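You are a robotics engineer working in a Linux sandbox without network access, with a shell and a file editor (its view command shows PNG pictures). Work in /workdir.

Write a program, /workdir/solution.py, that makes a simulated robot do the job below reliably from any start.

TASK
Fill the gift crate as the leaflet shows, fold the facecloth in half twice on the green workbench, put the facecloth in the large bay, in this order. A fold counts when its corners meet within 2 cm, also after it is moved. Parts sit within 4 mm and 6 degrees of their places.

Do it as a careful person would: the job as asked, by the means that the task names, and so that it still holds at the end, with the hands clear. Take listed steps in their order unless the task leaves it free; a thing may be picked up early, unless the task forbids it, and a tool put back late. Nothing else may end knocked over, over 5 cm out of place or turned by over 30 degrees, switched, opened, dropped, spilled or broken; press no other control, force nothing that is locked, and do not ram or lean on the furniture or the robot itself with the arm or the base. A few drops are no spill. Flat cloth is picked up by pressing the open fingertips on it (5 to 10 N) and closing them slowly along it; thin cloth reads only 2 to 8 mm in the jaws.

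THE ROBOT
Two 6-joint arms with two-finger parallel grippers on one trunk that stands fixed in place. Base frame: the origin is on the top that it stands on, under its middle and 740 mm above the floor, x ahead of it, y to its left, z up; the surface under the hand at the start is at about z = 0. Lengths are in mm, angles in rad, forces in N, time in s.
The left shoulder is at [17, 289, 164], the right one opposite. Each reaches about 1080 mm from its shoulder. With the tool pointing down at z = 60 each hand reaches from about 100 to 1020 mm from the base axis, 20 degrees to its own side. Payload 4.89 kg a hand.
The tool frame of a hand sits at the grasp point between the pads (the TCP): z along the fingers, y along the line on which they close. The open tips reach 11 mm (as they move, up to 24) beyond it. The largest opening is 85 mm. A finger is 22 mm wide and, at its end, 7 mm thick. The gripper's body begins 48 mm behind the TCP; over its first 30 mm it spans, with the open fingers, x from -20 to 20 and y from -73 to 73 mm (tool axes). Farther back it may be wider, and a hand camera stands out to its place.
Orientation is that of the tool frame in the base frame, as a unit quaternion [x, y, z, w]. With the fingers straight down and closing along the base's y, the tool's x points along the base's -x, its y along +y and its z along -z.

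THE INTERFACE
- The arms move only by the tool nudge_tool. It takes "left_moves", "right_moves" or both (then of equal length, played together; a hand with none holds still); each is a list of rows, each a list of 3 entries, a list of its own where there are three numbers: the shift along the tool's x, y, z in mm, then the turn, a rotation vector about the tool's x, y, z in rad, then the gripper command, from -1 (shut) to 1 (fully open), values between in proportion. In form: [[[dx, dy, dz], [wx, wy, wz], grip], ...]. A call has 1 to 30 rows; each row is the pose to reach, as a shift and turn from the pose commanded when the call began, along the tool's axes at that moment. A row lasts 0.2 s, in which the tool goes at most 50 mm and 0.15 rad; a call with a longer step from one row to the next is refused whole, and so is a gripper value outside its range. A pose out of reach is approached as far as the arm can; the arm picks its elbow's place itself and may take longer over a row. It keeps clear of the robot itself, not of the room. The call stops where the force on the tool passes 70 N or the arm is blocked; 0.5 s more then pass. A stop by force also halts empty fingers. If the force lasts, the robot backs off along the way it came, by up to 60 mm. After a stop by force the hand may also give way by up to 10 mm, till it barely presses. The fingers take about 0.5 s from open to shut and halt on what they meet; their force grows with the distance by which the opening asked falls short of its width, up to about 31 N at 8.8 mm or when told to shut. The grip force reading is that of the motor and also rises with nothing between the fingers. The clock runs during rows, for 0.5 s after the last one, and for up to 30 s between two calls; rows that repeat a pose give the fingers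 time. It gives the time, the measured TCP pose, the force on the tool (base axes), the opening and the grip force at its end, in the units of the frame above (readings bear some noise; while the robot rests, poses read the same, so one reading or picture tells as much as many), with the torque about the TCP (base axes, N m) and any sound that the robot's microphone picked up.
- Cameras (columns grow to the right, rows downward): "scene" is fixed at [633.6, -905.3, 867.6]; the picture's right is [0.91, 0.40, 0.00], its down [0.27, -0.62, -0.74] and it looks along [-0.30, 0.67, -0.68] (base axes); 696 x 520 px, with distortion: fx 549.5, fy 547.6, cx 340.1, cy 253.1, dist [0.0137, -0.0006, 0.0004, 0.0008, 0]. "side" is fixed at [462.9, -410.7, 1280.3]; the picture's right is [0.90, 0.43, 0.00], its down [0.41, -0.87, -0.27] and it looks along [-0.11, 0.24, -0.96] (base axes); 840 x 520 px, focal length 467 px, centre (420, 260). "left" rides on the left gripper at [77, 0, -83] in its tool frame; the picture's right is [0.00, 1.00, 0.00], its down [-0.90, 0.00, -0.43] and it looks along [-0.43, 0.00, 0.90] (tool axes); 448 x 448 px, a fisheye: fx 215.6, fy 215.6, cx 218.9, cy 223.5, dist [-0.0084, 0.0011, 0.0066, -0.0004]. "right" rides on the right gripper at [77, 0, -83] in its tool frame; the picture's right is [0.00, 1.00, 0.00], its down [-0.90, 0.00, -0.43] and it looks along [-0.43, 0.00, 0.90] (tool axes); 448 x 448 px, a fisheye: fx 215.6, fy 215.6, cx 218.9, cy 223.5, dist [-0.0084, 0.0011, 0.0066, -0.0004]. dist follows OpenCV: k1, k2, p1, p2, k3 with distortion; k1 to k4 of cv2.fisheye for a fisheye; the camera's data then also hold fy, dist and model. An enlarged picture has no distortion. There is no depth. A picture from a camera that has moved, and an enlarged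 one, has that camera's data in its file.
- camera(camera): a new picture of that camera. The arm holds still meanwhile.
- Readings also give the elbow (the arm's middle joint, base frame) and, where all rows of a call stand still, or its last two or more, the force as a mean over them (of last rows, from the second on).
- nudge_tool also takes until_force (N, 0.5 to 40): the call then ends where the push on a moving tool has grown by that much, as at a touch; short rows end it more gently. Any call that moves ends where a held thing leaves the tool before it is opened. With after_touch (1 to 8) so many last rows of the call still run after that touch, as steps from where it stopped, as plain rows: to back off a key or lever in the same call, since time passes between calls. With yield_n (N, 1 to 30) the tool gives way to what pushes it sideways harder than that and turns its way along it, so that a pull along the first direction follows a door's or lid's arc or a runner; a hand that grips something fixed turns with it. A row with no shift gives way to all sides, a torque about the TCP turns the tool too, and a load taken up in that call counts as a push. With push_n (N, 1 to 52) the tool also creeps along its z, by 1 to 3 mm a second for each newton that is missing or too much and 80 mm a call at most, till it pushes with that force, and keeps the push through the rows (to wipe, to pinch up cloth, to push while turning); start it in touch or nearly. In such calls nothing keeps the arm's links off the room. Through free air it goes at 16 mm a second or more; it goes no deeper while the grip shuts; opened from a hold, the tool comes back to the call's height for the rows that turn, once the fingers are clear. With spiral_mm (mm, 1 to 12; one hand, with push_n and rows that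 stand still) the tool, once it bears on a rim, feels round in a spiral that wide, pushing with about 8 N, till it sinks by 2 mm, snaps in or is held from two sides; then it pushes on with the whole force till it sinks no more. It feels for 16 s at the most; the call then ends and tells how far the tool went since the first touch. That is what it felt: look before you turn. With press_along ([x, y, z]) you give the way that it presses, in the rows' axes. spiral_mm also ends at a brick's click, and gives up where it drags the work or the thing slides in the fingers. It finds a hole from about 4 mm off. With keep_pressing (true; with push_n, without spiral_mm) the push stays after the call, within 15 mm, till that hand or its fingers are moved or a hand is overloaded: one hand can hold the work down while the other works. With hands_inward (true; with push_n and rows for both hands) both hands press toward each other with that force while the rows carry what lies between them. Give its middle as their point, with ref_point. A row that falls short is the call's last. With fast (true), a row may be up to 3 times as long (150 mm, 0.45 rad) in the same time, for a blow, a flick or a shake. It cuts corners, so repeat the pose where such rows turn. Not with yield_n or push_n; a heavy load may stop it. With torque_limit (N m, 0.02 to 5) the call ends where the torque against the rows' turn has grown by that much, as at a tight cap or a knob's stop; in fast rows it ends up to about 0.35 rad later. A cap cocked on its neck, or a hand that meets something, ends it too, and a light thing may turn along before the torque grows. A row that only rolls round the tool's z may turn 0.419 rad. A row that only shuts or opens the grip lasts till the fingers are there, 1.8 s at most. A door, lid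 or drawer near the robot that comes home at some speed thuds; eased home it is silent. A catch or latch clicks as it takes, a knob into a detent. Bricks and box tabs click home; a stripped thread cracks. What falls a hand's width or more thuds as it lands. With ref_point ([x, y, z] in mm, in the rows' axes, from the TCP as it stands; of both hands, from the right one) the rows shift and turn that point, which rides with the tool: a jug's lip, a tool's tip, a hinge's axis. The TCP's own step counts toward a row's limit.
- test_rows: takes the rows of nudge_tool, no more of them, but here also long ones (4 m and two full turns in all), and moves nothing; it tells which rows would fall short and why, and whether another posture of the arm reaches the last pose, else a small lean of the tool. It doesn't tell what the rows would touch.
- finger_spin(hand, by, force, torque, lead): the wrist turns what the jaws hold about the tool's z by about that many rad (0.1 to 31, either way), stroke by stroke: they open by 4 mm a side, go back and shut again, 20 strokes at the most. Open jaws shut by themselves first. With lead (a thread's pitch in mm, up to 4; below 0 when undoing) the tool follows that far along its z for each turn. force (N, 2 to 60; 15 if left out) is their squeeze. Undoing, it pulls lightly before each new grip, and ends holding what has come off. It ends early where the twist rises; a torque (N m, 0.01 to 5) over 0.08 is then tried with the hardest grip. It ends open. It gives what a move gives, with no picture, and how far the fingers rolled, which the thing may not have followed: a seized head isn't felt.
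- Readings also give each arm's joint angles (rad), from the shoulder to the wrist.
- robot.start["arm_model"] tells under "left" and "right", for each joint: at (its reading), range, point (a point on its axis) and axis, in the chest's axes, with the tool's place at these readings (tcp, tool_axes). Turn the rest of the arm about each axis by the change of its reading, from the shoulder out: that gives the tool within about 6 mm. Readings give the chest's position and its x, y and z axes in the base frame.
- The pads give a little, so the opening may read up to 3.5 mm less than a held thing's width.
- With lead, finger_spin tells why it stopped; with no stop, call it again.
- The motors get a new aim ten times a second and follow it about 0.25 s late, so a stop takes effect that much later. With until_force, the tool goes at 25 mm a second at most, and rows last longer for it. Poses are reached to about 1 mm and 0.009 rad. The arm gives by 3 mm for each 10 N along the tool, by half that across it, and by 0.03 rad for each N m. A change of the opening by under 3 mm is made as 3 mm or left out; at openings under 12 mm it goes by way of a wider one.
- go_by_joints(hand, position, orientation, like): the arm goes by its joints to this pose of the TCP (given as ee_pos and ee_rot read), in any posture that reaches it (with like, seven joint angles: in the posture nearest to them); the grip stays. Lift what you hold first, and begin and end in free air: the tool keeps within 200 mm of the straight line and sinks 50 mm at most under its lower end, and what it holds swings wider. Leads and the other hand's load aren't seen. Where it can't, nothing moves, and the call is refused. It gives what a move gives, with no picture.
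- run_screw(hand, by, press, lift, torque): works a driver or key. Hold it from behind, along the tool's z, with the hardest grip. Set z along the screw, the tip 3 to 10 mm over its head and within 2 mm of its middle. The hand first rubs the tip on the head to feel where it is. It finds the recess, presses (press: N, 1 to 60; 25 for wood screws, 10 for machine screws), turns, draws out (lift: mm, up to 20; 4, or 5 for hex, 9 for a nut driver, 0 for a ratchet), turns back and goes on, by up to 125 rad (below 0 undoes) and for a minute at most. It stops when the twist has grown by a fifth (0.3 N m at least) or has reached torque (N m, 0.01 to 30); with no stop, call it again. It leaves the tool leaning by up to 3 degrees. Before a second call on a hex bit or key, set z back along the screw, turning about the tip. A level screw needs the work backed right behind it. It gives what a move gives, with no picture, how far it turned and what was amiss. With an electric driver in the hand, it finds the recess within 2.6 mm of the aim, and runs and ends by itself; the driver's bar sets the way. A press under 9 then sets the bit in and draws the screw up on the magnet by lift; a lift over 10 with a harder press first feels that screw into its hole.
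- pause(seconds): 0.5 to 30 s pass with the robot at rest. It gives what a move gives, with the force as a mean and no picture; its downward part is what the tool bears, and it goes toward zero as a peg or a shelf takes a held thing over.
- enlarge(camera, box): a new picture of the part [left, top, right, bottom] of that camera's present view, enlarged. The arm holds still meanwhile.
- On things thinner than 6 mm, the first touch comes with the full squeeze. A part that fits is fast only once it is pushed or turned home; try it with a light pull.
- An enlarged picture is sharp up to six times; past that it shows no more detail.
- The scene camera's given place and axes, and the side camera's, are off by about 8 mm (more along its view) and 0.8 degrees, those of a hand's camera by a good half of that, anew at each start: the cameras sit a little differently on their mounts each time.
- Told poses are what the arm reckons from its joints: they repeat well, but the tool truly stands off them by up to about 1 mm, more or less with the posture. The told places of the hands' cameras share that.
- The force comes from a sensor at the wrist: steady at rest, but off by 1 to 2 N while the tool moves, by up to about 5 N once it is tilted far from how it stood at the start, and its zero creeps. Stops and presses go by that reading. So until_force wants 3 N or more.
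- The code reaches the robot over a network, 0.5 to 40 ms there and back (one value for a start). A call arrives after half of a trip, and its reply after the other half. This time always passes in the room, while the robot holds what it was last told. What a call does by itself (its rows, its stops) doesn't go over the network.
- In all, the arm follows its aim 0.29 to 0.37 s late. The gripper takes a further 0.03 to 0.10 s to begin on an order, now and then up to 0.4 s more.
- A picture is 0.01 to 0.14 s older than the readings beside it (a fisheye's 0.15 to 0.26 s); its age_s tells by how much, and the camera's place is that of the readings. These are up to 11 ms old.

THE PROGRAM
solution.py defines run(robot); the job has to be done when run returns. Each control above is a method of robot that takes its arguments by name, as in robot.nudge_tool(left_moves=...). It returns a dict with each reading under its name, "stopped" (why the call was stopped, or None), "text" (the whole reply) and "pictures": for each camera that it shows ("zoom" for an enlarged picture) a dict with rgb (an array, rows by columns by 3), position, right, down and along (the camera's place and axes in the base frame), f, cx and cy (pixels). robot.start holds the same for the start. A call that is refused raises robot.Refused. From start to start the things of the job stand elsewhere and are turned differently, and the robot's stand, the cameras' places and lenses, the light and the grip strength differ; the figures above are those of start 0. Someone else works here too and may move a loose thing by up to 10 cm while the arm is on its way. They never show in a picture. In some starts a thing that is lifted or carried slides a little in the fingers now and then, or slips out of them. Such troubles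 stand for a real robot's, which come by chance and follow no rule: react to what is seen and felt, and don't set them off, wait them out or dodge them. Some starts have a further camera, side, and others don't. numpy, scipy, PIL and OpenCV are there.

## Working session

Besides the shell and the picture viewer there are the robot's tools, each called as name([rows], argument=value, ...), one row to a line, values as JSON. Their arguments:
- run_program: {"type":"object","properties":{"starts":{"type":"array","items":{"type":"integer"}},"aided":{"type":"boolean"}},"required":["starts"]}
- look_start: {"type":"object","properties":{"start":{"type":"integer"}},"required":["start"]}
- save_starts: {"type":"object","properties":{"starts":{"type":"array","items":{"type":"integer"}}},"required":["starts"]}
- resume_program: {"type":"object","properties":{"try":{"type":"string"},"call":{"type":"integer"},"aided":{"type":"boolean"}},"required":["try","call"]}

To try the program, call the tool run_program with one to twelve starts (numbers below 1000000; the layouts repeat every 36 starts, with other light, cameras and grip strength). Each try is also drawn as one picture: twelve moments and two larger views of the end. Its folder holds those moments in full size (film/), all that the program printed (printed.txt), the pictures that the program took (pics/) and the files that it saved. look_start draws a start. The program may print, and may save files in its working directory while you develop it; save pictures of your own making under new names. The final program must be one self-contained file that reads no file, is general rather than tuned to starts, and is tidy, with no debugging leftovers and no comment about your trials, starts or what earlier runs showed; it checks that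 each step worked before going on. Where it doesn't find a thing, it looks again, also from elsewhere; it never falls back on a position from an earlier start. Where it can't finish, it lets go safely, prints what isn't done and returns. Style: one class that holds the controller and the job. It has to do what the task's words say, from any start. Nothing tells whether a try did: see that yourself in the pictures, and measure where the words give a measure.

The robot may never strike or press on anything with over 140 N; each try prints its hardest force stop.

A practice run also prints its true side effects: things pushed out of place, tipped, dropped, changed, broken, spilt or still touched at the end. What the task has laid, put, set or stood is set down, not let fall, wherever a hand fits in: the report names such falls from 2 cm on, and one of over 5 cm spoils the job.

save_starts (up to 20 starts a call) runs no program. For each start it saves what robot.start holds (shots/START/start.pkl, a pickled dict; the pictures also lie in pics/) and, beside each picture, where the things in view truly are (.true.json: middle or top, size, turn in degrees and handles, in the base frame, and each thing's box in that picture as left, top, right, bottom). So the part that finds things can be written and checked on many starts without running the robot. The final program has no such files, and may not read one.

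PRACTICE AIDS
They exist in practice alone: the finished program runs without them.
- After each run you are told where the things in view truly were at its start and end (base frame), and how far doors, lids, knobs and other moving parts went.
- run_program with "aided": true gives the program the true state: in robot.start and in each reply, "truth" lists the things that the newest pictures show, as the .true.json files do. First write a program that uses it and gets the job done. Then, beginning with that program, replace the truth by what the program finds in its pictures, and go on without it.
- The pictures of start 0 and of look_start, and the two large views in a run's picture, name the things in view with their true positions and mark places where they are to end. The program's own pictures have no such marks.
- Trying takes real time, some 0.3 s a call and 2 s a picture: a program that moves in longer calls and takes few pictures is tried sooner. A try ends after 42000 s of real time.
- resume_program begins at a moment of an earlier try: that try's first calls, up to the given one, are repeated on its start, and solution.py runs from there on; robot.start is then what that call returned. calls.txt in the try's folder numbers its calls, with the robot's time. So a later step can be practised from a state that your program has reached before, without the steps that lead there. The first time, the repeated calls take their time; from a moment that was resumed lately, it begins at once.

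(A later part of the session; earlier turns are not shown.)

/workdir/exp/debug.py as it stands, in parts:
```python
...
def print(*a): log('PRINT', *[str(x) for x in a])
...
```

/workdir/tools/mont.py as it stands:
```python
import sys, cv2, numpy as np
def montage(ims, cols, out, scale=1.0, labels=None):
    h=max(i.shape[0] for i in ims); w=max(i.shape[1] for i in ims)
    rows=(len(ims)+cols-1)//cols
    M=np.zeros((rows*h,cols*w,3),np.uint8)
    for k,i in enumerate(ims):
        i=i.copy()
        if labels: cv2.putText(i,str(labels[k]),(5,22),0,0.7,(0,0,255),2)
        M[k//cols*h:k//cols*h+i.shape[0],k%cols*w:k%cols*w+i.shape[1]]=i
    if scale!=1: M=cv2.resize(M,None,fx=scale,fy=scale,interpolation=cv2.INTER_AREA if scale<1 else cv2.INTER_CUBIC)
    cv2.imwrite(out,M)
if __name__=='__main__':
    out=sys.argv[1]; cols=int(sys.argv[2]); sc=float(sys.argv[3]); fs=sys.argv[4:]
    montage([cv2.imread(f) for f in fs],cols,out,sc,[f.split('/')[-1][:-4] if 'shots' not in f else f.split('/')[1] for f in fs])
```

```bash
cd /workdir; sed -n 178,310p parts/40_cloth.py
```

```text
            moves[hand + "_moves"] = [self.row(hand, axes.T @ (stance[hand][:3] - place), Rotation.from_matrix(axes.T @ self.axes(stance[hand])).as_rotvec())
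                                      for stance in stances]
        try:
            return "every row is in reach" in self.robot.test_rows(**moves)["text"]
        except self.robot.Refused:
            return False

    def begin_lead(self, plans, gap):
        """Bring the open hands over the start of the first of these plans that the robot can follow, and give that plan."""
        for plan in itertools.islice(plans, 6):
            self.come_over(plan["stances"][1], gap)
            if self.in_reach(plan["stances"]):
                return plan
        raise RuntimeError("the hands cannot take the facecloth where it lies")

    def course(self, hand, stations, lean, flip):
        """One hand's poses at a row of stations with one lean throughout, and its arm all along the way; None unless that is clear."""
        poses = [self.pinch_pose(hand, place, along, self.lean_to(along, lean), tilt, flip) for place, along, tilt in (places[hand] for places in stations)]
        way = poses[::-1] + [pose + share * (after - pose) for pose, after in zip(poses, poses[1:]) for share in (1 / 3, 2 / 3)]
        if np.abs(np.diff(poses, axis=0)[:, 5]).max() > np.pi or not all(self.cloth_room(hand, pose) > 4.0 for pose in way):
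            return None
        return {"hand": hand, "lean": lean, "poses": poses, "arms": [self.arm_spheres(hand, pose, PINCH_GAP) for pose in way]}

    def steady_leads(self, stations):
        """Rows of stances for a row of stations in which each hand keeps its lean, the least leant first."""
        options = []
        for hand in list(stations[0])[::-1]:
            courses = (self.course(hand, stations, lean, flip) for lean in (0.0, 0.15, -0.15, 0.3, -0.3, 0.45, -0.45, 0.6, -0.6) for flip in (0, 1))
            options.insert(0, list(filter(None, courses)))
            if not options[0]:
                return
        for choice in sorted(itertools.product(*options), key=lambda choice: sum(course["lean"]**2 for course in choice)):
            if len(choice) < 2 or all(self.spheres_apart(*arms) > 26.0 for arms in zip(choice[0]["arms"], choice[1]["arms"])):
                yield [{course["hand"]: course["poses"][number] for course in choice} for number in range(len(stations))]

    def station_room(self, places):
        """The room of both arms at a station, with the leans that suit best."""
        options = []
        for hand, (place, along, tilt) in places.items():
            poses = {lean: self.pinch_pose(hand, place, along, self.lean_to(along, lean), tilt) for lean in (0.0, 0.2, 0.45)}
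            options.append([(self.clearance(hand, pose, PINCH_GAP), lean, self.arm_spheres(hand, pose, PINCH_GAP)) for lean, pose in poses.items()])
        return max(min(left[0], right[0], self.spheres_apart(left[2], right[2]) - 25.0) - 10.0 * (left[1] + right[1])
                   if min(left[0], right[0]) > -50.0 else -100.0 for left, right in itertools.product(*options))

    def bench_free(self, line, depth):
        """How much bare bench lies around cloth of this depth that is laid ahead of a line."""
        others = np.r_[self.obstacles["crate"][::3], self.obstacles["leaflet"][:29], self.rings([(0.0, 110.0)]) + self.base("left")]
        half, axes, middle = np.array([CLOTH_SIDE / 2, depth / 2]), self.turn(UP * line[2]), self.by_edge(line, 0.0, depth / 2)
        return min(self.bench_room(middle + self.patch(0.0, *half) @ axes.T), (np.abs((others - middle) @ axes)[:, :2] - half).max(axis=1).min())

    def lane_station(self, lane, width, along, height):
        """Both hands across a lane, the right one near its edge."""
        return self.station({"left": width, "right": -0.0}, self.moved_edge(lane, along, PINCH_ASIDE, np.pi / 2), 0.0, height)

    def choose_lane(self):
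        """The line on the left of the crate beside which the cloth can lie flat with the most room for both arms."""
        options = []
        for x, angle in itertools.product(np.arange(380.0, 560.0, 20.0), (0.0, -0.2, -0.4, -0.6, -0.8)):
            lanes = [np.array([x, self.things["crate"]["place"][1] + y, angle]) for y in np.arange(130.0, 340.0, 5.0)]
            for lane in [lane for lane in lanes if self.bench_free(lane, CLOTH_SIDE) > 15.0][:7:3]:
                room = min(self.bench_free(lane, CLOTH_SIDE) - 10.0, 25.0)
                for along, height in ((115.0, 0.0), (-115.0, 0.0), (175.0, 280.0), (-175.0, 280.0), (-115.0, 90.0)):
                    room = min(room, self.station_room(self.lane_station(lane, CLOTH_SIDE - 2 * PINCH_ASIDE, along, height))) if room > -15.0 else room
                options.append((room - np.linalg.norm(lane[:2] - self.base("right")[:2]) / 40.0, lane))
        if not options:
            raise RuntimeError("there is no room on the bench to fold the facecloth")
        return max(options, key=lambda option: option[0])[1]

    def lead(self, stances, step=22.0):
        paths = {hand: [self.pose(hand)] for hand in stances[0]}
        for stance, (hand, path) in itertools.product(stances, paths.items()):
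            path.append(self.near(stance[hand], path[-1]))
        if not self.drive({hand: path[1:] for hand, path in paths.items()}, step=step):
            raise RuntimeError(f"the arms were stopped: {self.now['stopped']}")

    def carry(self, stances, step=22.0):
        self.lead(stances, step)
        if any(self.opening(hand) < 1.0 for hand in stances[0]):
            raise RuntimeError("the fingers do not hold the facecloth")

    def moved(self, stance, shift):
        return {hand: self.shifted(pose, shift) for hand, pose in stance.items()}

    def come_over(self, high, gap):
        for hand in high:
            self.travel(hand, high[hand], gap=gap)

    def touch(self, low):
        """Bring the open fingertips down on the cloth."""
        self.lead([self.moved(low, UP * 30.0)], 30.0)
        for hand, pose in low.items():
            self.move(hand, self.near(self.shifted(pose, -UP * 12.0), self.pose(hand)), step=4.0, until_force=4.0)

    def pinch(self, low, push, grip=0.0):
        """Press the open fingertips on the cloth and shut them slowly."""
        self.touch(low)
        self.set_gap(list(low), grip, rows=5, push_n=push)

    def work_jaws(self, hands, gap, still, push):
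        """Open or shut the fingers slowly while they press on the cloth; the finger on one side stays where it is."""
        moves, first = {hand + "_moves": [] for hand in hands}, dict(self.gap)
        for share, hand in itertools.product(np.arange(-3, 13) / 8, hands):
            self.gap[hand] = first[hand] + (gap - first[hand]) * float(np.clip(share - 0.125, 0.0, 1.0))
            shift = np.sign(self.tool(hand)[1][:, 1] @ still) * (first[hand] - gap) / 2
            moves[hand + "_moves"].append(self.row(hand, (0.0, np.clip(share, 0.0, 1.0) * shift, 0.0)))
        if self.call("nudge_tool", **moves, push_n=push)["stopped"]:
            self.set_gap(hands, gap, rows=2)

    def rise(self, hands):
        self.lead([{hand: self.shifted(self.pose(hand), UP * rise) for hand in hands} for rise in (30.0, 110.0)], 25.0)

    def stand_by(self):
        """Take the right arm out of the view of the cloth."""
        self.park("right")

    def spread_path(self, width, sense, shorter=0.0):
        """Stations that hang the cloth over one end of the lane, draw it down along that and set the held edge down outward."""
        length = CLOTH_SIDE - PINCH_INSET - PINCH_GAP / 2
        path = ((shorter - 25.0, length + 50.0), (shorter - 20.0, length + 8.0), (0.42 * length + shorter / 2, 0.8 * length), (0.75 * length, 0.52 * length),
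                (length - 12.0, 55.0), (length + 2.0, 30.0), (length - 12.0, 15.0), (length + 13.0, 0.0))
        return [self.lane_station(self.lane, width, sense * (along - CLOTH_SIDE / 2 - 12.0), height) for along, height in path]

    def spread_plans(self, outline):
        """Plans to lift the cloth by what seems an edge and to hang it over the lane, from where it can be drawn down."""
        wide = CLOTH_SIDE - 2 * PINCH_ASIDE
        for first, second in self.neighbours(outline)[:5]:
            places = (self.pinch_place(first, 1), self.pinch_place(second, -1))
            width, sense = np.linalg.norm(places[0][0] - places[1][0]), int(np.copysign(1, (places[1][0] - places[0][0]) @ self.heading(self.lane[2] + np.pi / 2)))
            grips = dict(zip(HANDS[::-sense], places))
            start = [{hand: (grips[hand][0] + UP * height, grips[hand][1], np.zeros(2)) for hand in HANDS} for height in (0.0, 90.0)]
            for along, shorter in ((0.0, 0.0), (70.0, 50.0)) if self.plan_lead(start) else ():
                hanging = [self.lane_station(self.lane, apart, along, wide + 30.0) for apart in (width, wide)]
                stances = self.plan_lead(start + hanging + self.spread_path(wide, sense, shorter))
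```

```bash
cd /workdir; cat exp/debug.py; cat exp/c11.py exp/c17.py; cat parts/90_job.py
```

```text
import pickle, builtins, traceback, time, functools
_f = open('log.txt', 'w') if __name__ != 'solution' else None
def fmt(x):
    if isinstance(x, (np.ndarray, float, np.floating)): return np.round(x, 2).tolist()
    if isinstance(x, dict) and 'place' in x and 'kind' in x:
        return '%s@%s z%s yaw%.1f sup%.2f' % (x['kind'], np.round(x['place'], 1).tolist(), np.round(x['axes'][:, 2], 3).tolist(), np.degrees(np.arctan2(x['axes'][1, 0], x['axes'][0, 0])), x['support'])
    if isinstance(x, (list, tuple)) and len(x) < 8: return [fmt(y) for y in x]
    if isinstance(x, (str, int, bool, type(None), np.bool_)): return x
    return '..'
def log(*a): builtins.print(*[fmt(x) for x in a], file=_f, flush=True)
def print(*a): log('PRINT', *[str(x) for x in a])
class Dbg(Job):
    def __init__(s, robot):
        s.n = 0; s.calls = 0; s.truth = robot.start.get('truth'); s.tag = ''; s.depth = 0; s.stack = []
        super().__init__(robot)
        pickle.dump(robot.start, open('start.pkl', 'wb'))
    @classmethod
    def resume(cls, robot):
        import base64, zlib
        _, STATE, par = min(STATES, key=lambda v: abs(v[0] - robot.start['time_s'])); P.update(par); log('PARAM', str(par))
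        s = cls.__new__(cls); s.__dict__.update(pickle.loads(zlib.decompress(base64.b64decode(STATE))))
        s.robot = robot; s.n = 0; s.truth = robot.start.get('truth'); s.tag = ''; s.depth = 0; s.stack = []
        s.now.update(robot.start)
        return s
    def call(s, name, **a):
        r = super().call(name, **a); s.calls += 1
        if r.get('truth'): s.truth = r['truth']
        if r['stopped']: log('  ' * s.depth, 'STOP', s.calls, r['stopped'][r['stopped'].find(':') + 1:][:50], *[x for h in HANDS if h + '_moves' in a for x in (s.pose(h), r[h + '_force'])])
        for l in r['text'].split('\n'):
            if 'reach' in l and name == 'nudge_tool': log('SHORT', s.calls, l[:260], s.pose('left'), s.pose('right'))
            if 'sound' in l or 'hear' in l or 'thud' in l: log('SOUND', s.calls, l)
        return r
    def th(s, name):
        T = (s.truth['things'] if isinstance(s.truth, dict) else s.truth) or []
        return [t for t in T if name in t['name']]
    def look(s, hand, points=None, margin=0.0):
        v = super().look(hand, points, margin); s.n += 1
        v['id'] = s.n
        pickle.dump(dict(v, truth=s.truth, mount=dict(s.mount), gain=dict(s.gain), call=s.calls, tag=s.tag or '/'.join(s.stack), things=dict(s.things), held={h: s.held[h] and dict(s.held[h]) for h in HANDS}, seated=list(s.seated), now={k: x for k, x in s.now.items() if k not in ('pictures', 'truth')}), open('v%03d.pkl' % s.n, 'wb'))
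        return v
    def note(s, name, thing):
        if thing and not (s.stack and s.stack[-1] in ('make_room', 'slide_leaflet')):
            T = sorted(s.th(thing['kind']), key=lambda t: np.linalg.norm(np.array(t['centre']) - thing['place']))[:1]
            log('  ' * s.depth, 'note v%d' % s.n, name, thing, *['TRUE %s yaw %s tilt %s' % (t['centre'], t.get('yaw'), t.get('tilt')) for t in T])
        super().note(name, thing)
    def note_carried(s, hand, thing):
        T = sorted(s.th(thing['kind']), key=lambda t: np.linalg.norm(np.array(t['centre']) - thing['place']))[:1]
        log('  ' * s.depth, 'carried v%d' % s.n, thing, 'moved', thing['place'] - s.carried(hand)['place'], 'gap', s.opening(hand), *['TRUE %s yaw %s tilt %s' % (t['centre'], t.get('yaw'), t.get('tilt')) for t in T])
        super().note_carried(hand, thing)
    def set_gap(s, hands, gap, rows=1, **o):
        r = super().set_gap(hands, gap, rows, **o)
        if gap > 0 and getattr(s, 'snaps', 0) and rows > 2: s.snap('open')
        if gap == 0: log('  ' * s.depth, 'shut', *[x for h in ([hands] if isinstance(hands, str) else hands) for x in (s.pose(h), s.opening(h), r[h + '_force'])])
        return r
    def show(s, h, *a): log(s.calls, s.now['time_s'], *a, h, s.pose(h), s.now[h + '_force'], s.opening(h), s.now[h + '_grip_force'])
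    def save(s):
        pickle.dump({k: ({a: x for a, x in v.items() if a not in ('pictures', 'truth')} if k == 'now' else v) for k, v in s.__dict__.items() if k not in ('robot', 'start', 'n', 'calls', 'truth', 'tag', 'depth', 'stack')}, open('state%03d.pkl' % s.calls, 'wb'))
def traced(name):
    f = getattr(Job, name)
    def g(s, *a, **k):
        log('  ' * s.depth + '>', name, 'call', s.calls, 't', s.now['time_s'], *a, *([s.pose(a[0]), s.now[a[0] + '_torque']] if name in ('lower', 'rub') else [])); s.depth += 1; s.stack.append(name)
        if s.depth == 1: s.save()
        try:
            r = f(s, *a, **k)
            if r is not None: log('  ' * s.depth + '=', r)
            return r
        finally: s.depth -= 1; s.stack.pop()
    setattr(Dbg, name, g)
for _n in 'overview calibrate measure_leaflet survey make_room slide_leaflet fill pick take hand_over seat lower rub withdraw in_place find_crate_again'.split():
    if hasattr(Job, _n): traced(_n)

class Cl(Dbg):
    k = 0
    def snap(s, tag, half=230):
        if not s.snaps: return
        c = np.mean([s.tool(h)[0] for h in HANDS if h == 'left' or not s.parked(h)], axis=0); c[2] = max(c[2] - 110, 20); half = s.half
        v = s.as_view(s.scene, 'scene'); p = s.project(v, c); r = half * v['f'][0] / np.linalg.norm(c - v['place'])
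        box = [int(max(p[0] - r, 0)), int(max(p[1] - r, 0)), int(min(p[0] + r, 695)), int(min(p[1] + r, 519))]
        r = s.call('enlarge', camera='scene', box=box); s.k += 1
        cv2.imwrite('snap%02d_%s.jpg' % (s.k, tag), np.asarray(r['pictures']['zoom']['rgb'])[:, :, ::-1]); s.cl('snap ' + tag)
    def cl(s, tag):
        for t in s.th('facecloth'): log('CLOTH', tag, 'v%d' % s.n, 'call', s.calls, 't', s.now['time_s'], str(np.array(t['own_corners']).astype(int).tolist()).replace(' ', ''), t['lies_open'], t['top_z'])
        for t in s.th('leaflet'):
            if getattr(s, 'leaf', t['centre']) != t['centre']: log('LEAFLET MOVED', s.leaf, t['centre'])
            s.leaf = t['centre']
    def lead(s, stances, step=22.0):
        super().lead(stances, step); log('  lead', s.calls, *[x for h in stances[0] for x in (s.pose(h), s.now[h + '_force'], s.opening(h))])
        if s.gap['left'] < 30: s.snap('lead')
    def pinch(s, low, *a):
        super().pinch(low, *a); s.snap('pinch')
    def work_jaws(s, hands, *a):
        super().work_jaws(hands, *a); log('  jaws', s.calls, *[x for h in hands for x in (s.pose(h), s.now[h + '_force'], s.opening(h))]); s.snap('jaws')
    def see_cloth(s, *a, **k):
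        o = super().see_cloth(*a, **k); s.cl('see'); s.quad(o); s.save(); return o
    def report(s, *a): log('REPORT', *a); s.cl('report')
    snaps = False; half = 230
    def quad(s, o):
        Q, fill = s.rectangle(o); s.area = cv2.contourArea(o[:, :2].astype(np.float32)) / 9e4; s.filled = fill
        log('RECT', Q[:, :2].round(), np.linalg.norm(Q - np.roll(Q, -1, 0), axis=1), fill, s.area); return Q
    def begin(s, robot):
        s.scene = dict(robot.start['pictures']['scene'], rgb=np.zeros((2, 2, 3), np.uint8))
        s.prepare(); s.seated = list(STEPS); s.note('crate', s.things['crate']); s.park('right'); s.lane = s.choose_lane(); log('LANE', s.lane, s.lane)
    def spread(s, o): log('STAGE spread'); s.snaps = False; super().spread(o)
    def tug(s, o, w): log('STAGE tug'); s.snaps = True; s.half = 260; super().tug(o, w); s.snaps = False
    def fold(s, Q, plans, gap, level):
        log('STAGE fold%d' % (level / 4)); s.snaps = level > 4 and s.film; s.half = 130 if level > 4 else 190
        s.line = super().fold(Q, plans, gap, level); log('STAGE', 'packet' if level > 4 else 'strip'); s.snaps = False; return s.line
    def put_away(s, Q):
        s.half = 130; log('STAGE away'); s.snaps = s.film; super().put_away(Q); log('STAGE bay'); log('LINE', s.bearing(-s.things['crate']['axes'][:, 0])); s.snaps = False
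    def begin_lead(s, plans, gap):
        r = super().begin_lead(plans, gap)
        if 'line' in r: log('LINE', r['line'][2]); log('TILTS', r['tilts'], 'lean', *[np.linalg.norm(q[3:5]) for q in r['stances'][0].values()])
        return r
    def in_reach(s, st):
        r = super().in_reach(st)
        if not r: log('PRINT out of reach')
        return r
    def let_cloth_go(s):
        import sys; log('PRINT', str(sys.exc_info()[1])); super().let_cloth_go()
    def stand_by(s):
        if s.now['time_s'] > s.until: raise TimeoutError('time')
        super().stand_by()
    until = 1e9; film = False
    def side_views(s, c, hem, tail, tag):
        for a, h, r in ((0.0, 110, 150), (0.5, 110, 150), (-0.5, 110, 150), (1.3, 130, 130), (0.8, 200, 20)):
            eyes = [c + (np.cos(a + b) * hem + np.sin(a + b) * tail) * r + UP * (h + u) for u in (0, 40) for b in (0, .15, -.15)]
            v = s.look_from('left', eyes, s.patch(c + UP * 12, 35, 35), 10.0)
            if v: log('SIDE', tag, s.n, v[0]['place'] - c)

def landings(L):
    T = 1.3; end = (L + 2, 26, .8)
    return dict(
        a=[(-15, L + 45, T), (-10, L + 12, T), (.42 * L, .8 * L, T), (.8 * L, 66, T), end],
        b=[(-75, L + 45, T), (-70, L + 12, T), (-10, .85 * L, T), (.45 * L, .68 * L, T), (.85 * L, 66, T), end],
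        c=[(-75, L + 45, T), (-70, L + 12, T), (-70 + .42 * L, .8 * L, T), (-70 + .8 * L, 66, T), (.8 * L, 66, T), end],
        d=[(-65, L + 45, T), (-60, L + 12, T), (-60 + .42 * L, .8 * L, T), (-60 + .8 * L, 66, T), (L - 58, 26, .8), end],
        e=[(20, L + 45, T), (22, L + 12, T), (.42 * L, .72 * L, T), (.7 * L, 66, T), end],
        f=[(-45, L + 45, T), (-30, L + 12, T), (.35 * L, .8 * L, T), (.8 * L, 66, T), end],
        g=[(-15, L + 45, 1.6), (-10, L + 12, 1.6), (.42 * L, .8 * L, 1.55), (.8 * L, 66, T), end],
        h=[(-15, L + 45, .5), (-10, L + 12, .5), (.42 * L, .8 * L, .9), (.8 * L, 66, T), end])
class Re(Cl):
    def land(s, plan, level):
        L = 155 - P['gap%d' % (level / 4)] / 2; st = plan['stances']; s0 = s.station(plan['offsets'], plan['crease'], 0, 0); how = {}
        for h in HANDS:
            how[h] = min(itertools.product((0.0, 0.15, -0.15, 0.3, -0.3, 0.45, -0.45, 0.6, -0.6), (0, 1)), key=lambda o: np.abs(s.pinch_pose(h, s0[h][0], s0[h][1], s.lean_to(s0[h][1], o[0]), s0[h][2], o[1]) - st[0][h]).max())
        def stance(a, z, most):
            t = np.minimum(plan['tilts'], most)
            if most > 1.31 and t[0] > 1.2: t[0] = most
            pl = s.station(plan['offsets'], plan['line'], a, z, -t)
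            return {h: s.pinch_pose(h, pl[h][0], pl[h][1], s.lean_to(pl[h][1], how[h][0]), pl[h][2], how[h][1]) for h in HANDS}
        k = int(P.get('first', 0)); names = 'bdfa' if level < 5 else ('abcdefgh' * 2)[k:k + 8] + 'b'; first = True; snaps = s.snaps; s.snaps = False
        for n in names:
            path = [stance(*x) for x in landings(L)[n]]
            if not first: path = [stance(.8 * L, 66, 1.3), stance(.45 * L, L + 45, 1.3)] + path
            if min(s.clearance(h, q, 42.0) for x in path for h, q in x.items()) < -1 or min(s.arms_apart(x, 50.) for x in path) < 15 or not Job.in_reach(s, path): log('SKIP', n); continue
            m = 1 if first else 3; first = False
            s.carry(path[:m], 24.0); s.carry(path[m:], 40.0 if n == 'f' else 14.0); s.snaps = True; s.snap('lay' + n); s.snaps = False
        s.snaps = snaps; s.until = max(s.until, s.now['time_s'] + 15)
def run(robot):
    s = Re(robot); s.until = 430
    try:
        s.begin(robot); key = tuple(s.things['crate']['place'][:2]); P.update(min(VARIANTS, key=lambda v: np.hypot(v[0] - key[0], v[1] - key[1]))[2]); log('PARAM', str(min(VARIANTS, key=lambda v: np.hypot(v[0] - key[0], v[1] - key[1]))[2]))
        line = s.fold_cloth(); s.until = 1e9; o = s.see_cloth(130, 15); Q = s.facing(o, s.heading(line[2] + np.pi / 2)); tail = -s.heading(line[2] + np.pi / 2)
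        s.side_views(Q[2], -s.heading(line[2]), tail, 'bench')
        s.put_away(Q); o = s.see_cloth(130, 20); A = s.things['crate']['axes']; s.side_views(s.facing(o, -A[:, 1])[2], A[:, 0], A[:, 1], 'bay')
    except Exception: log(traceback.format_exc())
    log('END', s.calls, s.now['time_s'])

class Ex(Cl):
    def snap(s, tag):
        if s.snaps:
            super().snap(tag); h = 'left'; p, A = s.tool(h)
            v = Job.look(s, h, [p + 10 * A[:, 2], p + 70 * A[:, 2]], 45.0); cv2.imwrite('hand%02d_%s.jpg' % (s.k, tag), v['rgb'][:, :, ::-1])
def run(robot):
    s = Ex.resume(robot); s.film = True
    try:
        log('LINE', s.line[2]); log('STAGE strip'); s.stand_by(); o = s.see_cloth(level=8.0); Q = s.facing(o, -s.heading(s.line[2] + np.pi / 2))
        s.fold(Q, s.second_folds(Q), P['gap2'], 8.0); s.cl('see')
    except Exception: log(traceback.format_exc())
    log('END', s.calls, s.now['time_s'])

    # ------------------------------------------------------------------ the job

    def prepare(self):
        """Set the cameras right and learn where everything is."""
        for hand in HANDS:
            self.balance(self.as_view(self.start["pictures"][hand], hand))
        self.right_arms()
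        self.overview()
        self.calibrate("left")
        self.measure_leaflet("left")
        self.park("left")
        self.calibrate("right")

    def fill_crate(self):
        self.survey()
        home = self.things["leaflet"]["place"]
        self.make_room(self.loose())
        for step in STEPS:
            self.fill(step)
        shift = (home - self.things["leaflet"]["place"]) * [1.0, 1.0, 0.0]
        if np.linalg.norm(shift) > 20.0:
            self.slide_leaflet(shift)
```

```bash
cd /workdir; cat runs/043_start12/log.txt | cut -c1-260 | tail -40; echo; cat runs/044_start17/log.txt | cut -c1-260 | tail -40; ls runs/044_start17
```

```text
CLOTH see v1 call 151 t 302.9 [[594,165,10],[529,452,14],[520,454,3],[587,166,3]] 0.5 28.0
RECT [[387.0, 425.0], [458.0, 136.0], [590.0, 166.0], [526.0, 453.0]] [296.97, 135.36, 294.87, 141.94] 0.95 0.48
STAGE fold2
LINE -1.77
TILTS [1.3, 0.5] lean 0.3 0.3
REPORT ends [[589.76, 165.52, 0.0], [526.01, 453.41, 0.0]] [[1.12, -4.0, 0.0], [-0.25, 3.88, 0.0]]
CLOTH report v3 call 155 t 315.1 [[594,165,10],[529,452,14],[520,454,3],[587,166,3]] 0.5 28.0
REPORT ends [[387.0, 424.75, 0.0], [457.6, 136.29, 0.0]] [[5.38, 3.37, 0.0], [2.0, -1.75, 0.0]]
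CLOTH report v5 call 157 t 315.1 [[594,165,10],[529,452,14],[520,454,3],[587,166,3]] 0.5 28.0
  lead 158 [541.1, 306.0, 52.6, -0.06, 0.3, -2.93] [0.5, -0.5, 0.1] 78.0 [442.5, 284.0, 52.3, 0.07, -0.29, 0.21] [0.0, 0.0, 0.0] 78.4
 STOP 159  the force on the tool changed by as much as was a [542.1, 306.0, 22.3, -0.06, 0.29, -2.93] [0.4, -0.5, 3.1]
 STOP 160  the force on the tool changed by as much as was a [442.4, 284.9, 21.9, 0.07, -0.29, 0.21] [-0.3, 0.4, 2.8]
CLOTH snap open v5 call 162 t 324.8 [[591,191,9],[536,424,14],[528,426,3],[584,191,3]] 0.41 36.0
CLOTH snap pinch v5 call 164 t 324.8 [[591,191,9],[536,424,14],[528,426,3],[584,191,3]] 0.41 36.0
  lead 166 [541.6, 305.5, 109.7, -0.07, 0.3, -2.93] [0.7, -0.5, -1.1] 19.2 [441.6, 283.9, 108.2, 0.06, -0.28, 0.21] [0.7, 0.1, -0.4] 19.2
CLOTH snap lead v5 call 167 t 326.8 [[586,236,8],[546,384,10],[540,382,3],[579,237,3]] 0.28 114.0
  lead 169 [540.9, 305.7, 173.7, -0.06, 0.29, -2.93] [0.8, -0.6, -1.0] 19.2 [438.7, 284.3, 173.2, 0.06, -0.3, 0.2] [0.4, 0.6, -1.0] 19.2
CLOTH snap lead v5 call 170 t 328.5 [[564,291,31],[548,336,36],[550,316,27],[553,306,28]] 0.12 178.0
 STOP 172  the held thing left the tool; the commanded pose  [351.9, 337.5, 166.6, -0.15, 1.3, -1.54] [1.6, -1.9, -1.6] [320.0, 236.8, 181.9, 0.4, 0.42, 1.3] [0.7, -0.2, -0.4]
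Traceback (most recent call last):
  File "solution.py", line 2123, in run
    s.fold(Q, s.second_folds(Q), P['gap2'], 8.0); s.cl('see')
    ~~~~~~^^^^^^^^^^^^^^^^^^^^^^^^^^^^^^^^^^^^^^
  File "solution.py", line 2089, in fold
    s.line = super().fold(Q, plans, gap, level); log('STAGE', 'packet' if level > 4 else 'strip'); s.snaps = False; return s.line
             ~~~~~~~~~~~~^^^^^^^^^^^^^^^^^^^^^^
  File "solution.py", line 1862, in fold
    self.carry(stances[3:5], 16.0)
    ~~~~~~~~~~^^^^^^^^^^^^^^^^^^^^
  File "solution.py", line 1688, in carry
    self.lead(stances, step)
    ~~~~~~~~~^^^^^^^^^^^^^^^
  File "solution.py", line 2069, in lead
    super().lead(stances, step); log('  lead', s.calls, *[x for h in stances[0] for x in (s.pose(h), s.now[h + '_force'], s.opening(h))])
    ~~~~~~~~~~~~^^^^^^^^^^^^^^^
  File "solution.py", line 1685, in lead
    raise RuntimeError(f"the arms were stopped: {self.now['stopped']}")
RuntimeError: the arms were stopped: stopped in row 20 (left hand): the held thing left the tool; the commanded pose is now the measured one

END 172 333.4

PARAM {'aside2': 42.0, 'aside3': 18.0}
LINE 1.57
STAGE strip
CLOTH see v1 call 104 t 210.6 [[594,66,10],[595,363,12],[585,368,4],[586,71,3]] 0.51 26.0
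RECT [[452.0, 369.0], [452.0, 68.0], [592.0, 67.0], [597.0, 364.0]] [300.94, 140.09, 297.28, 145.17] 0.95 0.49
STAGE fold2
LINE -1.97
TILTS [1.3, 0.5] lean 0.3 0.45
REPORT ends [[592.09, 66.77, 0.0], [596.59, 364.01, 0.0]] [[-1.12, -4.38, 0.0], [0.38, 0.87, 0.0]]
CLOTH report v3 call 108 t 222.9 [[594,66,10],[595,363,12],[585,368,4],[586,71,3]] 0.51 26.0
REPORT ends [[451.51, 369.12, 0.0], [452.01, 68.17, 0.0]] [[2.13, 1.25, 0.0], [9.13, -10.5, 0.0]]
CLOTH report v5 call 110 t 222.9 [[594,66,10],[595,363,12],[585,368,4],[586,71,3]] 0.51 26.0
  lead 111 [558.9, 214.5, 52.6, 0.01, 0.3, -0.03] [-0.7, 0.1, 0.7] 78.0 [464.8, 213.5, 51.3, -0.01, -0.45, -0.02] [-1.9, 0.6, 0.5] 78.4
 STOP 112  the force on the tool changed by as much as was a [559.3, 214.7, 22.6, 0.01, 0.3, -0.02] [-0.9, -0.1, 3.5]
 STOP 113  the force on the tool changed by as much as was a [464.9, 213.9, 25.3, -0.01, -0.45, -0.02] [-2.0, 0.9, 1.2]
 shut [561.5, 214.2, 32.1, -0.0, 0.3, -0.02] 9.4 [-2.8, 0.1, 9.1] [465.1, 214.6, 31.1, -0.01, -0.45, -0.02] 10.5 [-0.4, 1.2, 8.2]
CLOTH snap pinch v5 call 115 t 234.3 [[601,104,11],[593,333,12],[584,340,3],[591,102,3]] 0.38 38.0
  lead 117 [558.9, 214.6, 110.3, 0.02, 0.3, -0.02] [-0.7, 0.2, 0.0] 8.2 [464.0, 213.9, 107.3, -0.01, -0.45, -0.02] [-1.7, 0.6, 0.0] 9.8
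CLOTH snap lead v5 call 118 t 236.3 [[608,157,8],[593,292,8],[584,299,3],[597,155,3]] 0.27 116.0
  lead 120 [558.3, 215.7, 173.9, 0.01, 0.3, -0.02] [-5.0, 0.7, 0.1] 8.2 [460.6, 218.2, 173.3, -0.01, -0.45, -0.02] [2.1, 0.5, -0.3] 9.8
CLOTH snap lead v5 call 121 t 238.1 [[593,187,44],[581,244,34],[569,231,12],[585,202,33]] 0.11 180.0
  lead 123 [382.1, 273.1, 166.2, 0.11, 1.31, 1.4] [-3.5, -5.1, 0.8] 7.4 [331.4, 187.2, 179.8, 0.62, 0.25, 1.05] [5.0, 1.0, -0.3] 9.0
CLOTH snap lead v5 call 124 t 242.9 [[367,327,52],[329,337,76],[332,321,38],[357,322,51]] 0.14 182.0
  lead 126 [499.6, 224.7, 42.0, -0.0, 0.85, 1.3] [-3.5, -5.9, 1.2] 7.4 [455.4, 134.6, 45.8, 0.62, 0.24, 1.05] [4.0, 2.2, 0.1] 9.0
CLOTH snap lead v5 call 127 t 247.2 [[401,305,3],[411,308,22],[372,299,11],[395,301,8]] 0.25 49.0
CLOTH snap open v5 call 130 t 250.0 [[401,305,3],[411,308,22],[372,300,11],[395,301,8]] 0.27 51.0
  lead 132 [533.1, 225.7, 141.8, 0.0, 0.84, 1.3] [-1.2, -0.1, 0.3] 42.5 [464.8, 107.6, 150.8, 0.61, 0.24, 1.05] [1.9, -4.0, -0.3] 41.7
STAGE packet
CLOTH see v5 call 132 t 252.4 [[401,305,3],[411,308,22],[371,300,11],[395,301,8]] 0.28 42.0
END 132 252.4
calls.txt
film
film.png
hand14_pinch.jpg
hand15_lead.jpg
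hand16_lead.jpg
hand17_lead.jpg
hand18_lead.jpg
hand19_open.jpg
log.txt
pics
printed.txt
snap14_pinch.jpg
snap15_lead.jpg
snap16_lead.jpg
snap17_lead.jpg
snap18_lead.jpg
snap19_open.jpg
solution.py
state104.pkl
v001.pkl
v002.pkl
v003.pkl
v004.pkl
v005.pkl
```

```bash
cd /workdir; rm -f view/a.png; python3 tools/mont.py view/a.png 3 0.9 runs/044_start17/snap1[4-9]*.jpg; rm -f view/b.png; python3 tools/mont.py view/b.png 3 1.0 runs/044_start17/hand1[4-9]*.jpg; python3 -c "
from PIL import Image
print(Image.open('view/a.png').size, Image.open('view/b.png').size)"
```

```text
(1879, 931) (1344, 896)
```

View /workdir/view/a.png

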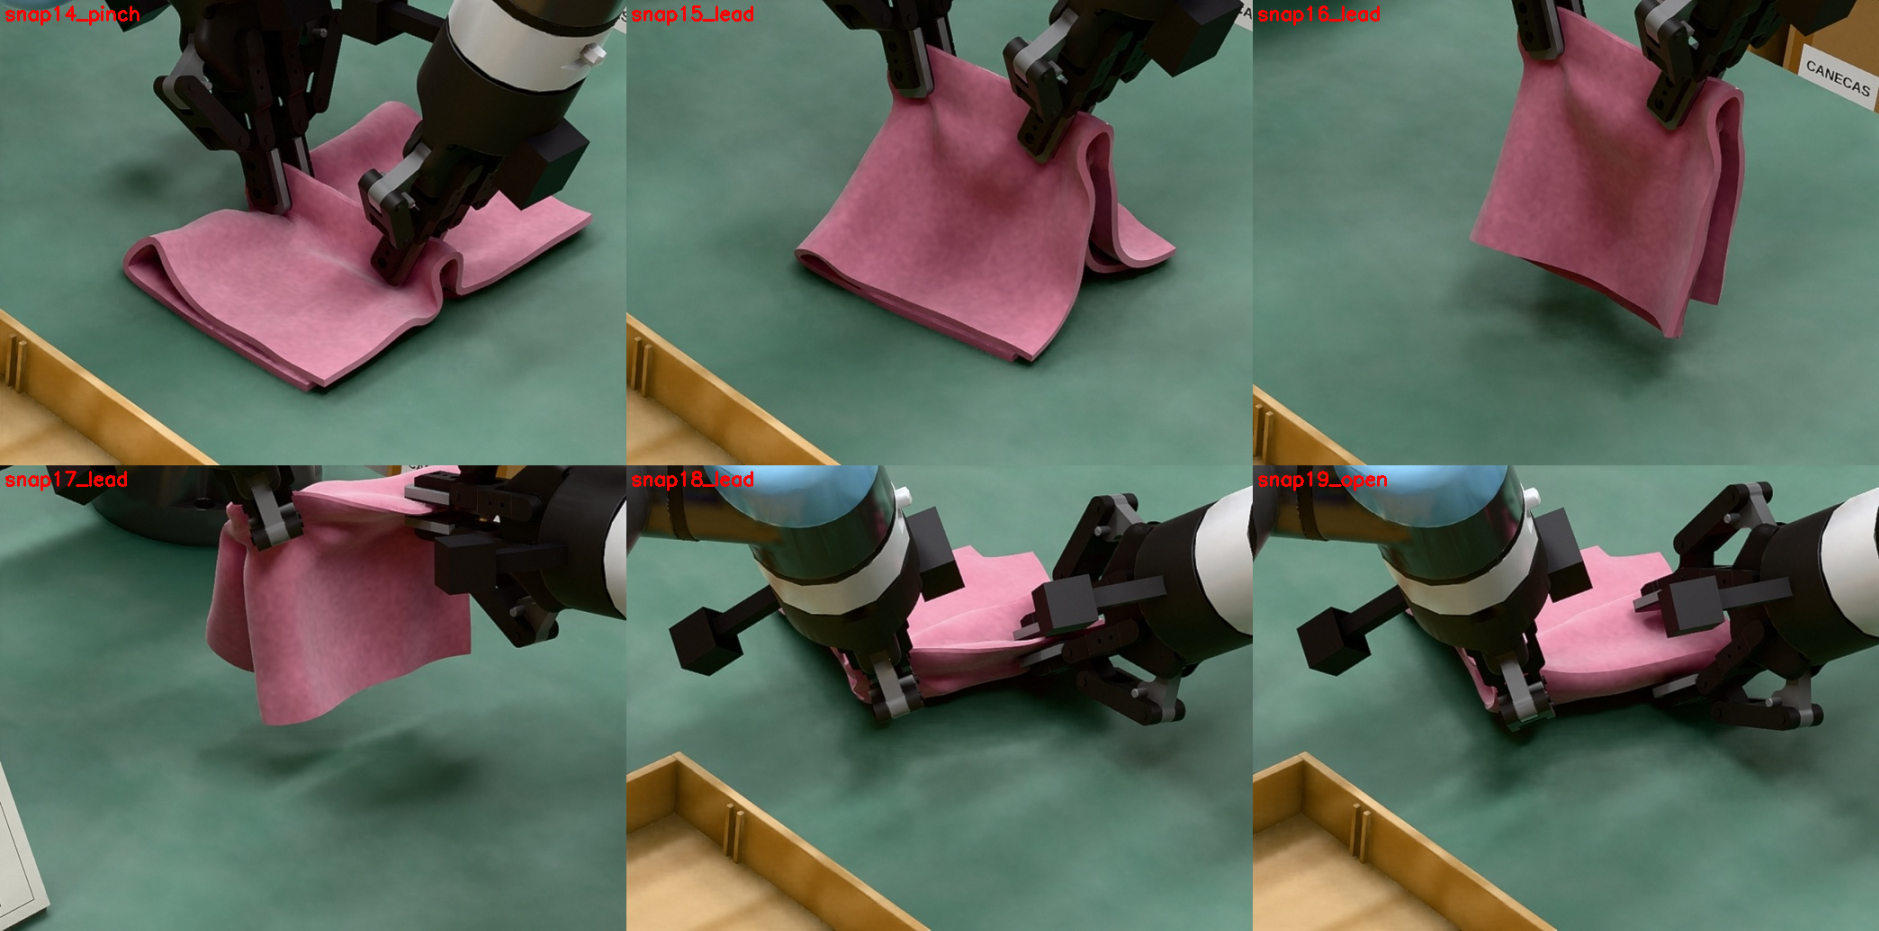

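View /workdir/view/b.png

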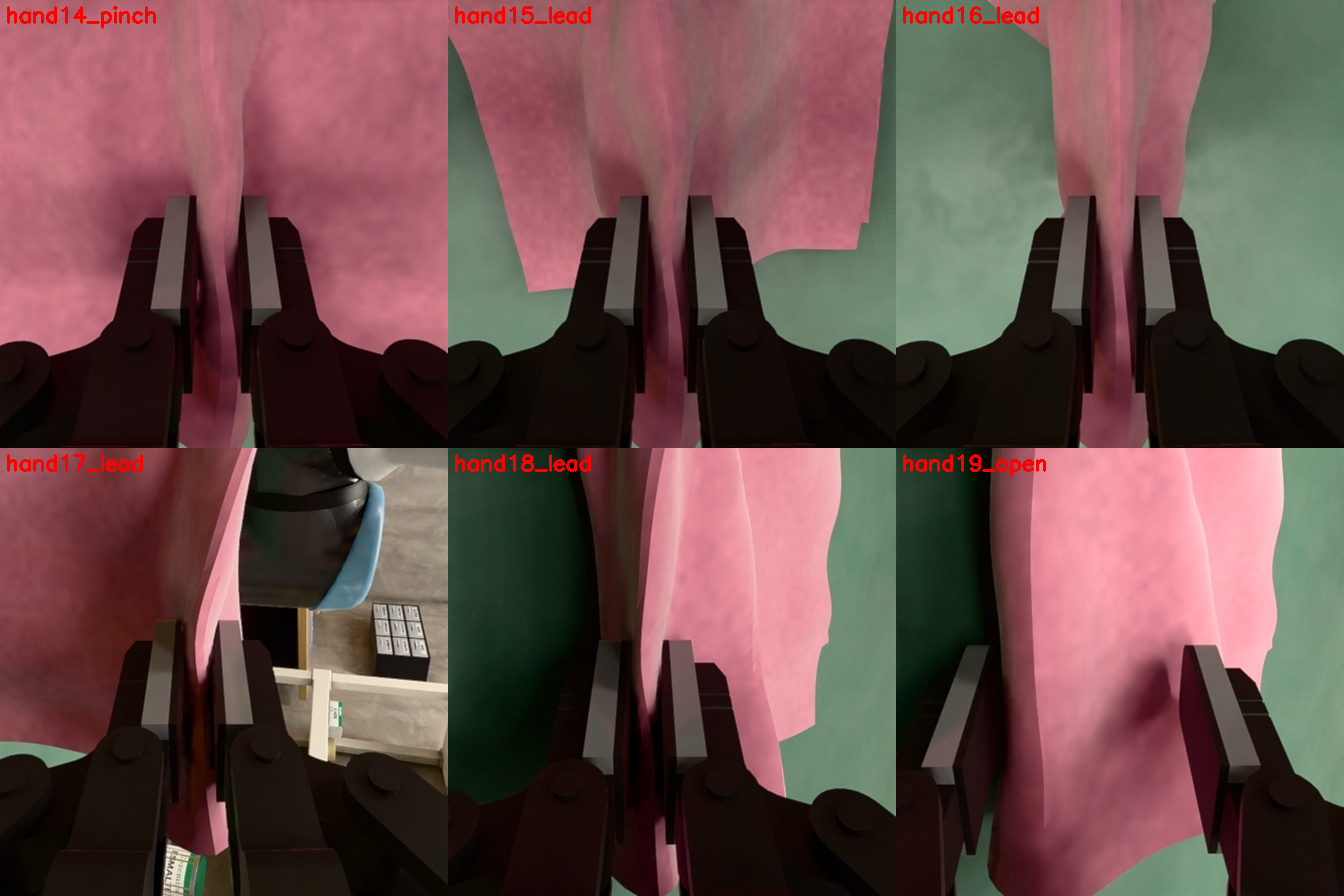

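```bash
cd /workdir; which gcc cc g++ clang tcc; python3 -c "import numba" ; cat tools/sum.py | head -50; python3 tools/sum.py 035 | cut -c1-330
```

```text
# sum.py runprefix [v] : terse cloth summary; offsets (along toward tail, across toward left/hem) of B, C, D from A
import sys,re,json,glob,itertools,numpy as np
V=len(sys.argv)>2
for run in sorted(glob.glob('/workdir/runs/%s*'%sys.argv[1]),key=lambda r:int(r.split('start')[1].split('_')[0])):
    out=[run.split('start')[1]+':']; stage=None; a=0; L=open(run+'/log.txt').read().split('\n'); pairs=order=None; hang=[]
    for i,l in enumerate(L):
        if l.startswith('LINE'): a=float(l.split()[1])
        if l.startswith('PARAM'): out.append(re.sub(r"[{}' ]|\.0\b",'',l[6:]))
        if l.startswith('STAGE'): stage=l.split()[1]
        if l.startswith('RECT') and stage in (None,'spread','flat'): out.append(l.split()[-1])
        if l.startswith('PRINT') or 'Error' in l and not l.startswith(' ') or 'MOVED' in l or l.startswith('SOUND'): out.append('!'+l[:70])
        if l.startswith('END'): out.append('t'+l.split()[2])
        if not l.startswith('CLOTH'): continue
        K=np.array(json.loads(re.search(r'\[\[.*\]\]',l).group(0)),float); al=np.array([np.sin(a),-np.cos(a),0]); ac=-np.array([np.cos(a),np.sin(a),0])
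        if l.startswith('CLOTH snap') and stage in ('fold2','away'): hang.append((stage,l.split()[2],K))
        if l.startswith('CLOTH see') and stage in ('strip','packet','bay'):
            r=L[i+1] if L[i+1].startswith('RECT') else ''; sides=re.findall(r'\[[^\[\]]*\]',r)[-1:] ; sides=' '.join('%d'%x for x in json.loads(sides[0])) if sides else ''
            if stage=='strip':
                k=max(range(4),key=lambda k:K[k,2]+K[(k+1)%4,2]-1000*(np.linalg.norm(K[k]-K[(k+1)%4])<200)); pairs=[(k,(k-1)%4),((k+1)%4,(k+2)%4)]; pairs.sort(key=lambda p:K[p[0]]@ac)
                out.append('\n   T-B '+' '.join('(%d,%d)'%((K[t]-K[b])@al,(K[t]-K[b])@ac) for t,b in pairs)+' [%s]'%sides)
            else:
                if stage=='packet':
                    if pairs is None: o=np.argsort(K[:,2]); order=list(o)
                    else: lo,hi=sorted(pairs,key=lambda p:K[p[0],2]+K[p[1],2]); order=[lo[0],lo[1],hi[1],hi[0]]
                if order is None: order=list(np.argsort(K[:,2]))
                if stage=='packet':
                    top=[h[2] for h in hang if h[0]=='fold2' and h[2][:,2].min()>8]
                    out+=['| hang '+','.join('%d'%(H[order[0],2]-H[k,2]) for k in order[1:]) for H in top]
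                D=K[order]-K[order[0]]
                out.append('| %s %s MAX %d [%s]'%(stage,' '.join('(%d,%d)'%(d@al,d@ac) for d in D[1:]),max(np.hypot(*(p-q)[:2]) for p,q in itertools.combinations(K,2)),sides))
                if V: out+=['\n      %s %s z%s'%(t,' '.join('(%d,%d)'%(d@al,d@ac) for d in (H[order]-H[order[0]])[1:]),H[order,2].astype(int)) for st,t,H in hang]+['\n   ']
                hang=[]
    print(*out)
0: short1:0,push1:4,over:4,inset:15,reach2:32,tilt2:0.25,gap2:48,push2:7,flap2:26,reach3:62,tilt3:0.26,gap3:78,push3:16 0.28 !PRINT the arms were stopped: it cannot get there !RuntimeError: no clear way for the left arm t97.3
1: short1:0,push1:4,over:4,inset:15,reach2:32,tilt2:0.25,gap2:48,push2:7,flap2:26,reach3:62,tilt3:0.26,gap3:78,push3:16 0.3 0.73 0.75 0.74 0.84 
   T-B (-6,13) (-24,-3) [119 298 128 291] | packet (15,-2) (14,-21) (12,-2) MAX 25 [127 149 127 141] | bay (-36,-31) (-43,-38) (-30,-43) MAX 57 [129 147 127 141] t385.5
2: short1:0,push1:3,over:4,inset:15,reach2:32,tilt2:0.25,gap2:48,push2:7,flap2:26,reach3:62,tilt3:0.26,gap3:78,push3:16 0.28 0.69 0.78 0.82 
   T-B (-28,1) (-22,-27) [120 298 132 290] | packet (23,26) (20,17) (8,13) MAX 34 [127 139 132 140] | bay (-22,0) (-9,13) (-9,12) MAX 22 [143 142 129 142] t364.9
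3: short1:0,push1:6,over:4,inset:15,reach2:32,tilt2:0.25,gap2:48,push2:7,flap2:26,reach3:62,tilt3:0.26,gap3:78,push3:16 0.28 0.71 0.75 0.75 0.88 
   T-B (-36,5) (-24,-4) [121 294 132 283] !RuntimeError: the arms were stopped: stopped in row 4 (right hand): th t336.2
8: short1:0,push1:4,over:4,inset:15,reach2:28,tilt2:0.12,gap2:48,push2:7,flap2:26,reach3:62,tilt3:0.26,gap3:78,push3:16 0.29 0.74 0.77 0.79 0.83 
   T-B (-12,18) (-52,-4) [292 129 300 135] | packet (54,-1) (48,-9) (48,-13) MAX 54 [136 134 125 137] | bay (-10,-35) (-12,-32) (-10,-39) MAX 40 [142 132 129 137] t382.1
9: short1:0,push1:4,over:4,inset:15,reach2:40,tilt2:0.25,gap2:56,push2:7,flap2:26,reach3:62,tilt3:0.26,gap3:78,push3:16 0.3 !PRINT the arms were stopped: it cannot get there 0.4 0.61 0.83 
   T-B (-44,1) (-40,4) [299 110 300 112] | packet (42,-3) (55,23) (-23,23) MAX 78 [116 155 113 152] | bay (-10,-53) (18,-98) (33,19) MAX 117 [135 155 115 147] t329.3
12: short1:0,push1:4,over:4,inset:15,reach2:32,tilt2:0.25,gap2:48,push2:12,flap2:26,reach3:62,tilt3:0.26,gap3:78,push3:16 0.28 0.73 0.74 0.73 0.84 
   T-B (-30,-11) (-38,-29) [291 129 299 134] | packet (40,26) (30,27) (31,42) MAX 52 [135 153 131 143] | bay (-7,-37) (5,-45) (21,-53) MAX 57 [143 152 132 147] t379.5
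15: short1:0,push1:4,over:4,inset:15,reach2:44,tilt2:0.25,gap2:60,push2:12,flap2:26,reach3:62,tilt3:0.26,gap3:78,push3:16 0.29 !PRINT the arms were stopped: it cannot get there 0.39 0.71 0.74 0.74 !RuntimeError: not flat t285.6which: no gcc in (/usr/local/sbin:/usr/local/bin:/usr/sbin:/usr/bin:/sbin:/bin)
which: no cc in (/usr/local/sbin:/usr/local/bin:/usr/sbin:/usr/bin:/sbin:/bin)
which: no g++ in (/usr/local/sbin:/usr/local/bin:/usr/sbin:/usr/bin:/sbin:/bin)
which: no clang in (/usr/local/sbin:/usr/local/bin:/usr/sbin:/usr/bin:/sbin:/bin)
which: no tcc in (/usr/local/sbin:/usr/local/bin:/usr/sbin:/usr/bin:/sbin:/bin)
Traceback (most recent call last):
  File "<string>", line 1, in <module>
    import numba
ModuleNotFoundError: No module named 'numba'
```

```bash
cd /workdir; grep -n "def " exp/40_cloth_035.txt | sed -n 25,80p
```

```text
219:    def lead(self, stances, step=22.0):
226:    def carry(self, stances, step=22.0):
231:    def moved(self, stance, shift):
234:    def come_over(self, high, gap):
238:    def touch(self, low):
244:    def pinch(self, low):
249:    def work_jaws(self, hands, gap, still, push):
259:    def rise(self, hands):
262:    def stand_by(self):
266:    def spread(self, outline):
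291:    def corner_near(self, view, guess, outward, level=4.0):
301:    def see_ends(self, hands, corners, level=4.0):
309:    def home_in(self, stance, corners, level=4.0):
319:    def scoop(self, low, high, corners, gap, push, level):
328:    def lay_down(self, stances, way, gap=34.0):
334:    def plan_first_fold(self, corners):
342:    def first_fold(self, corners, stances):
365:    def plan_second_fold(self, corners):
379:    def second_fold(self, corners, stances):
386:    def put_away(self, corners):
```

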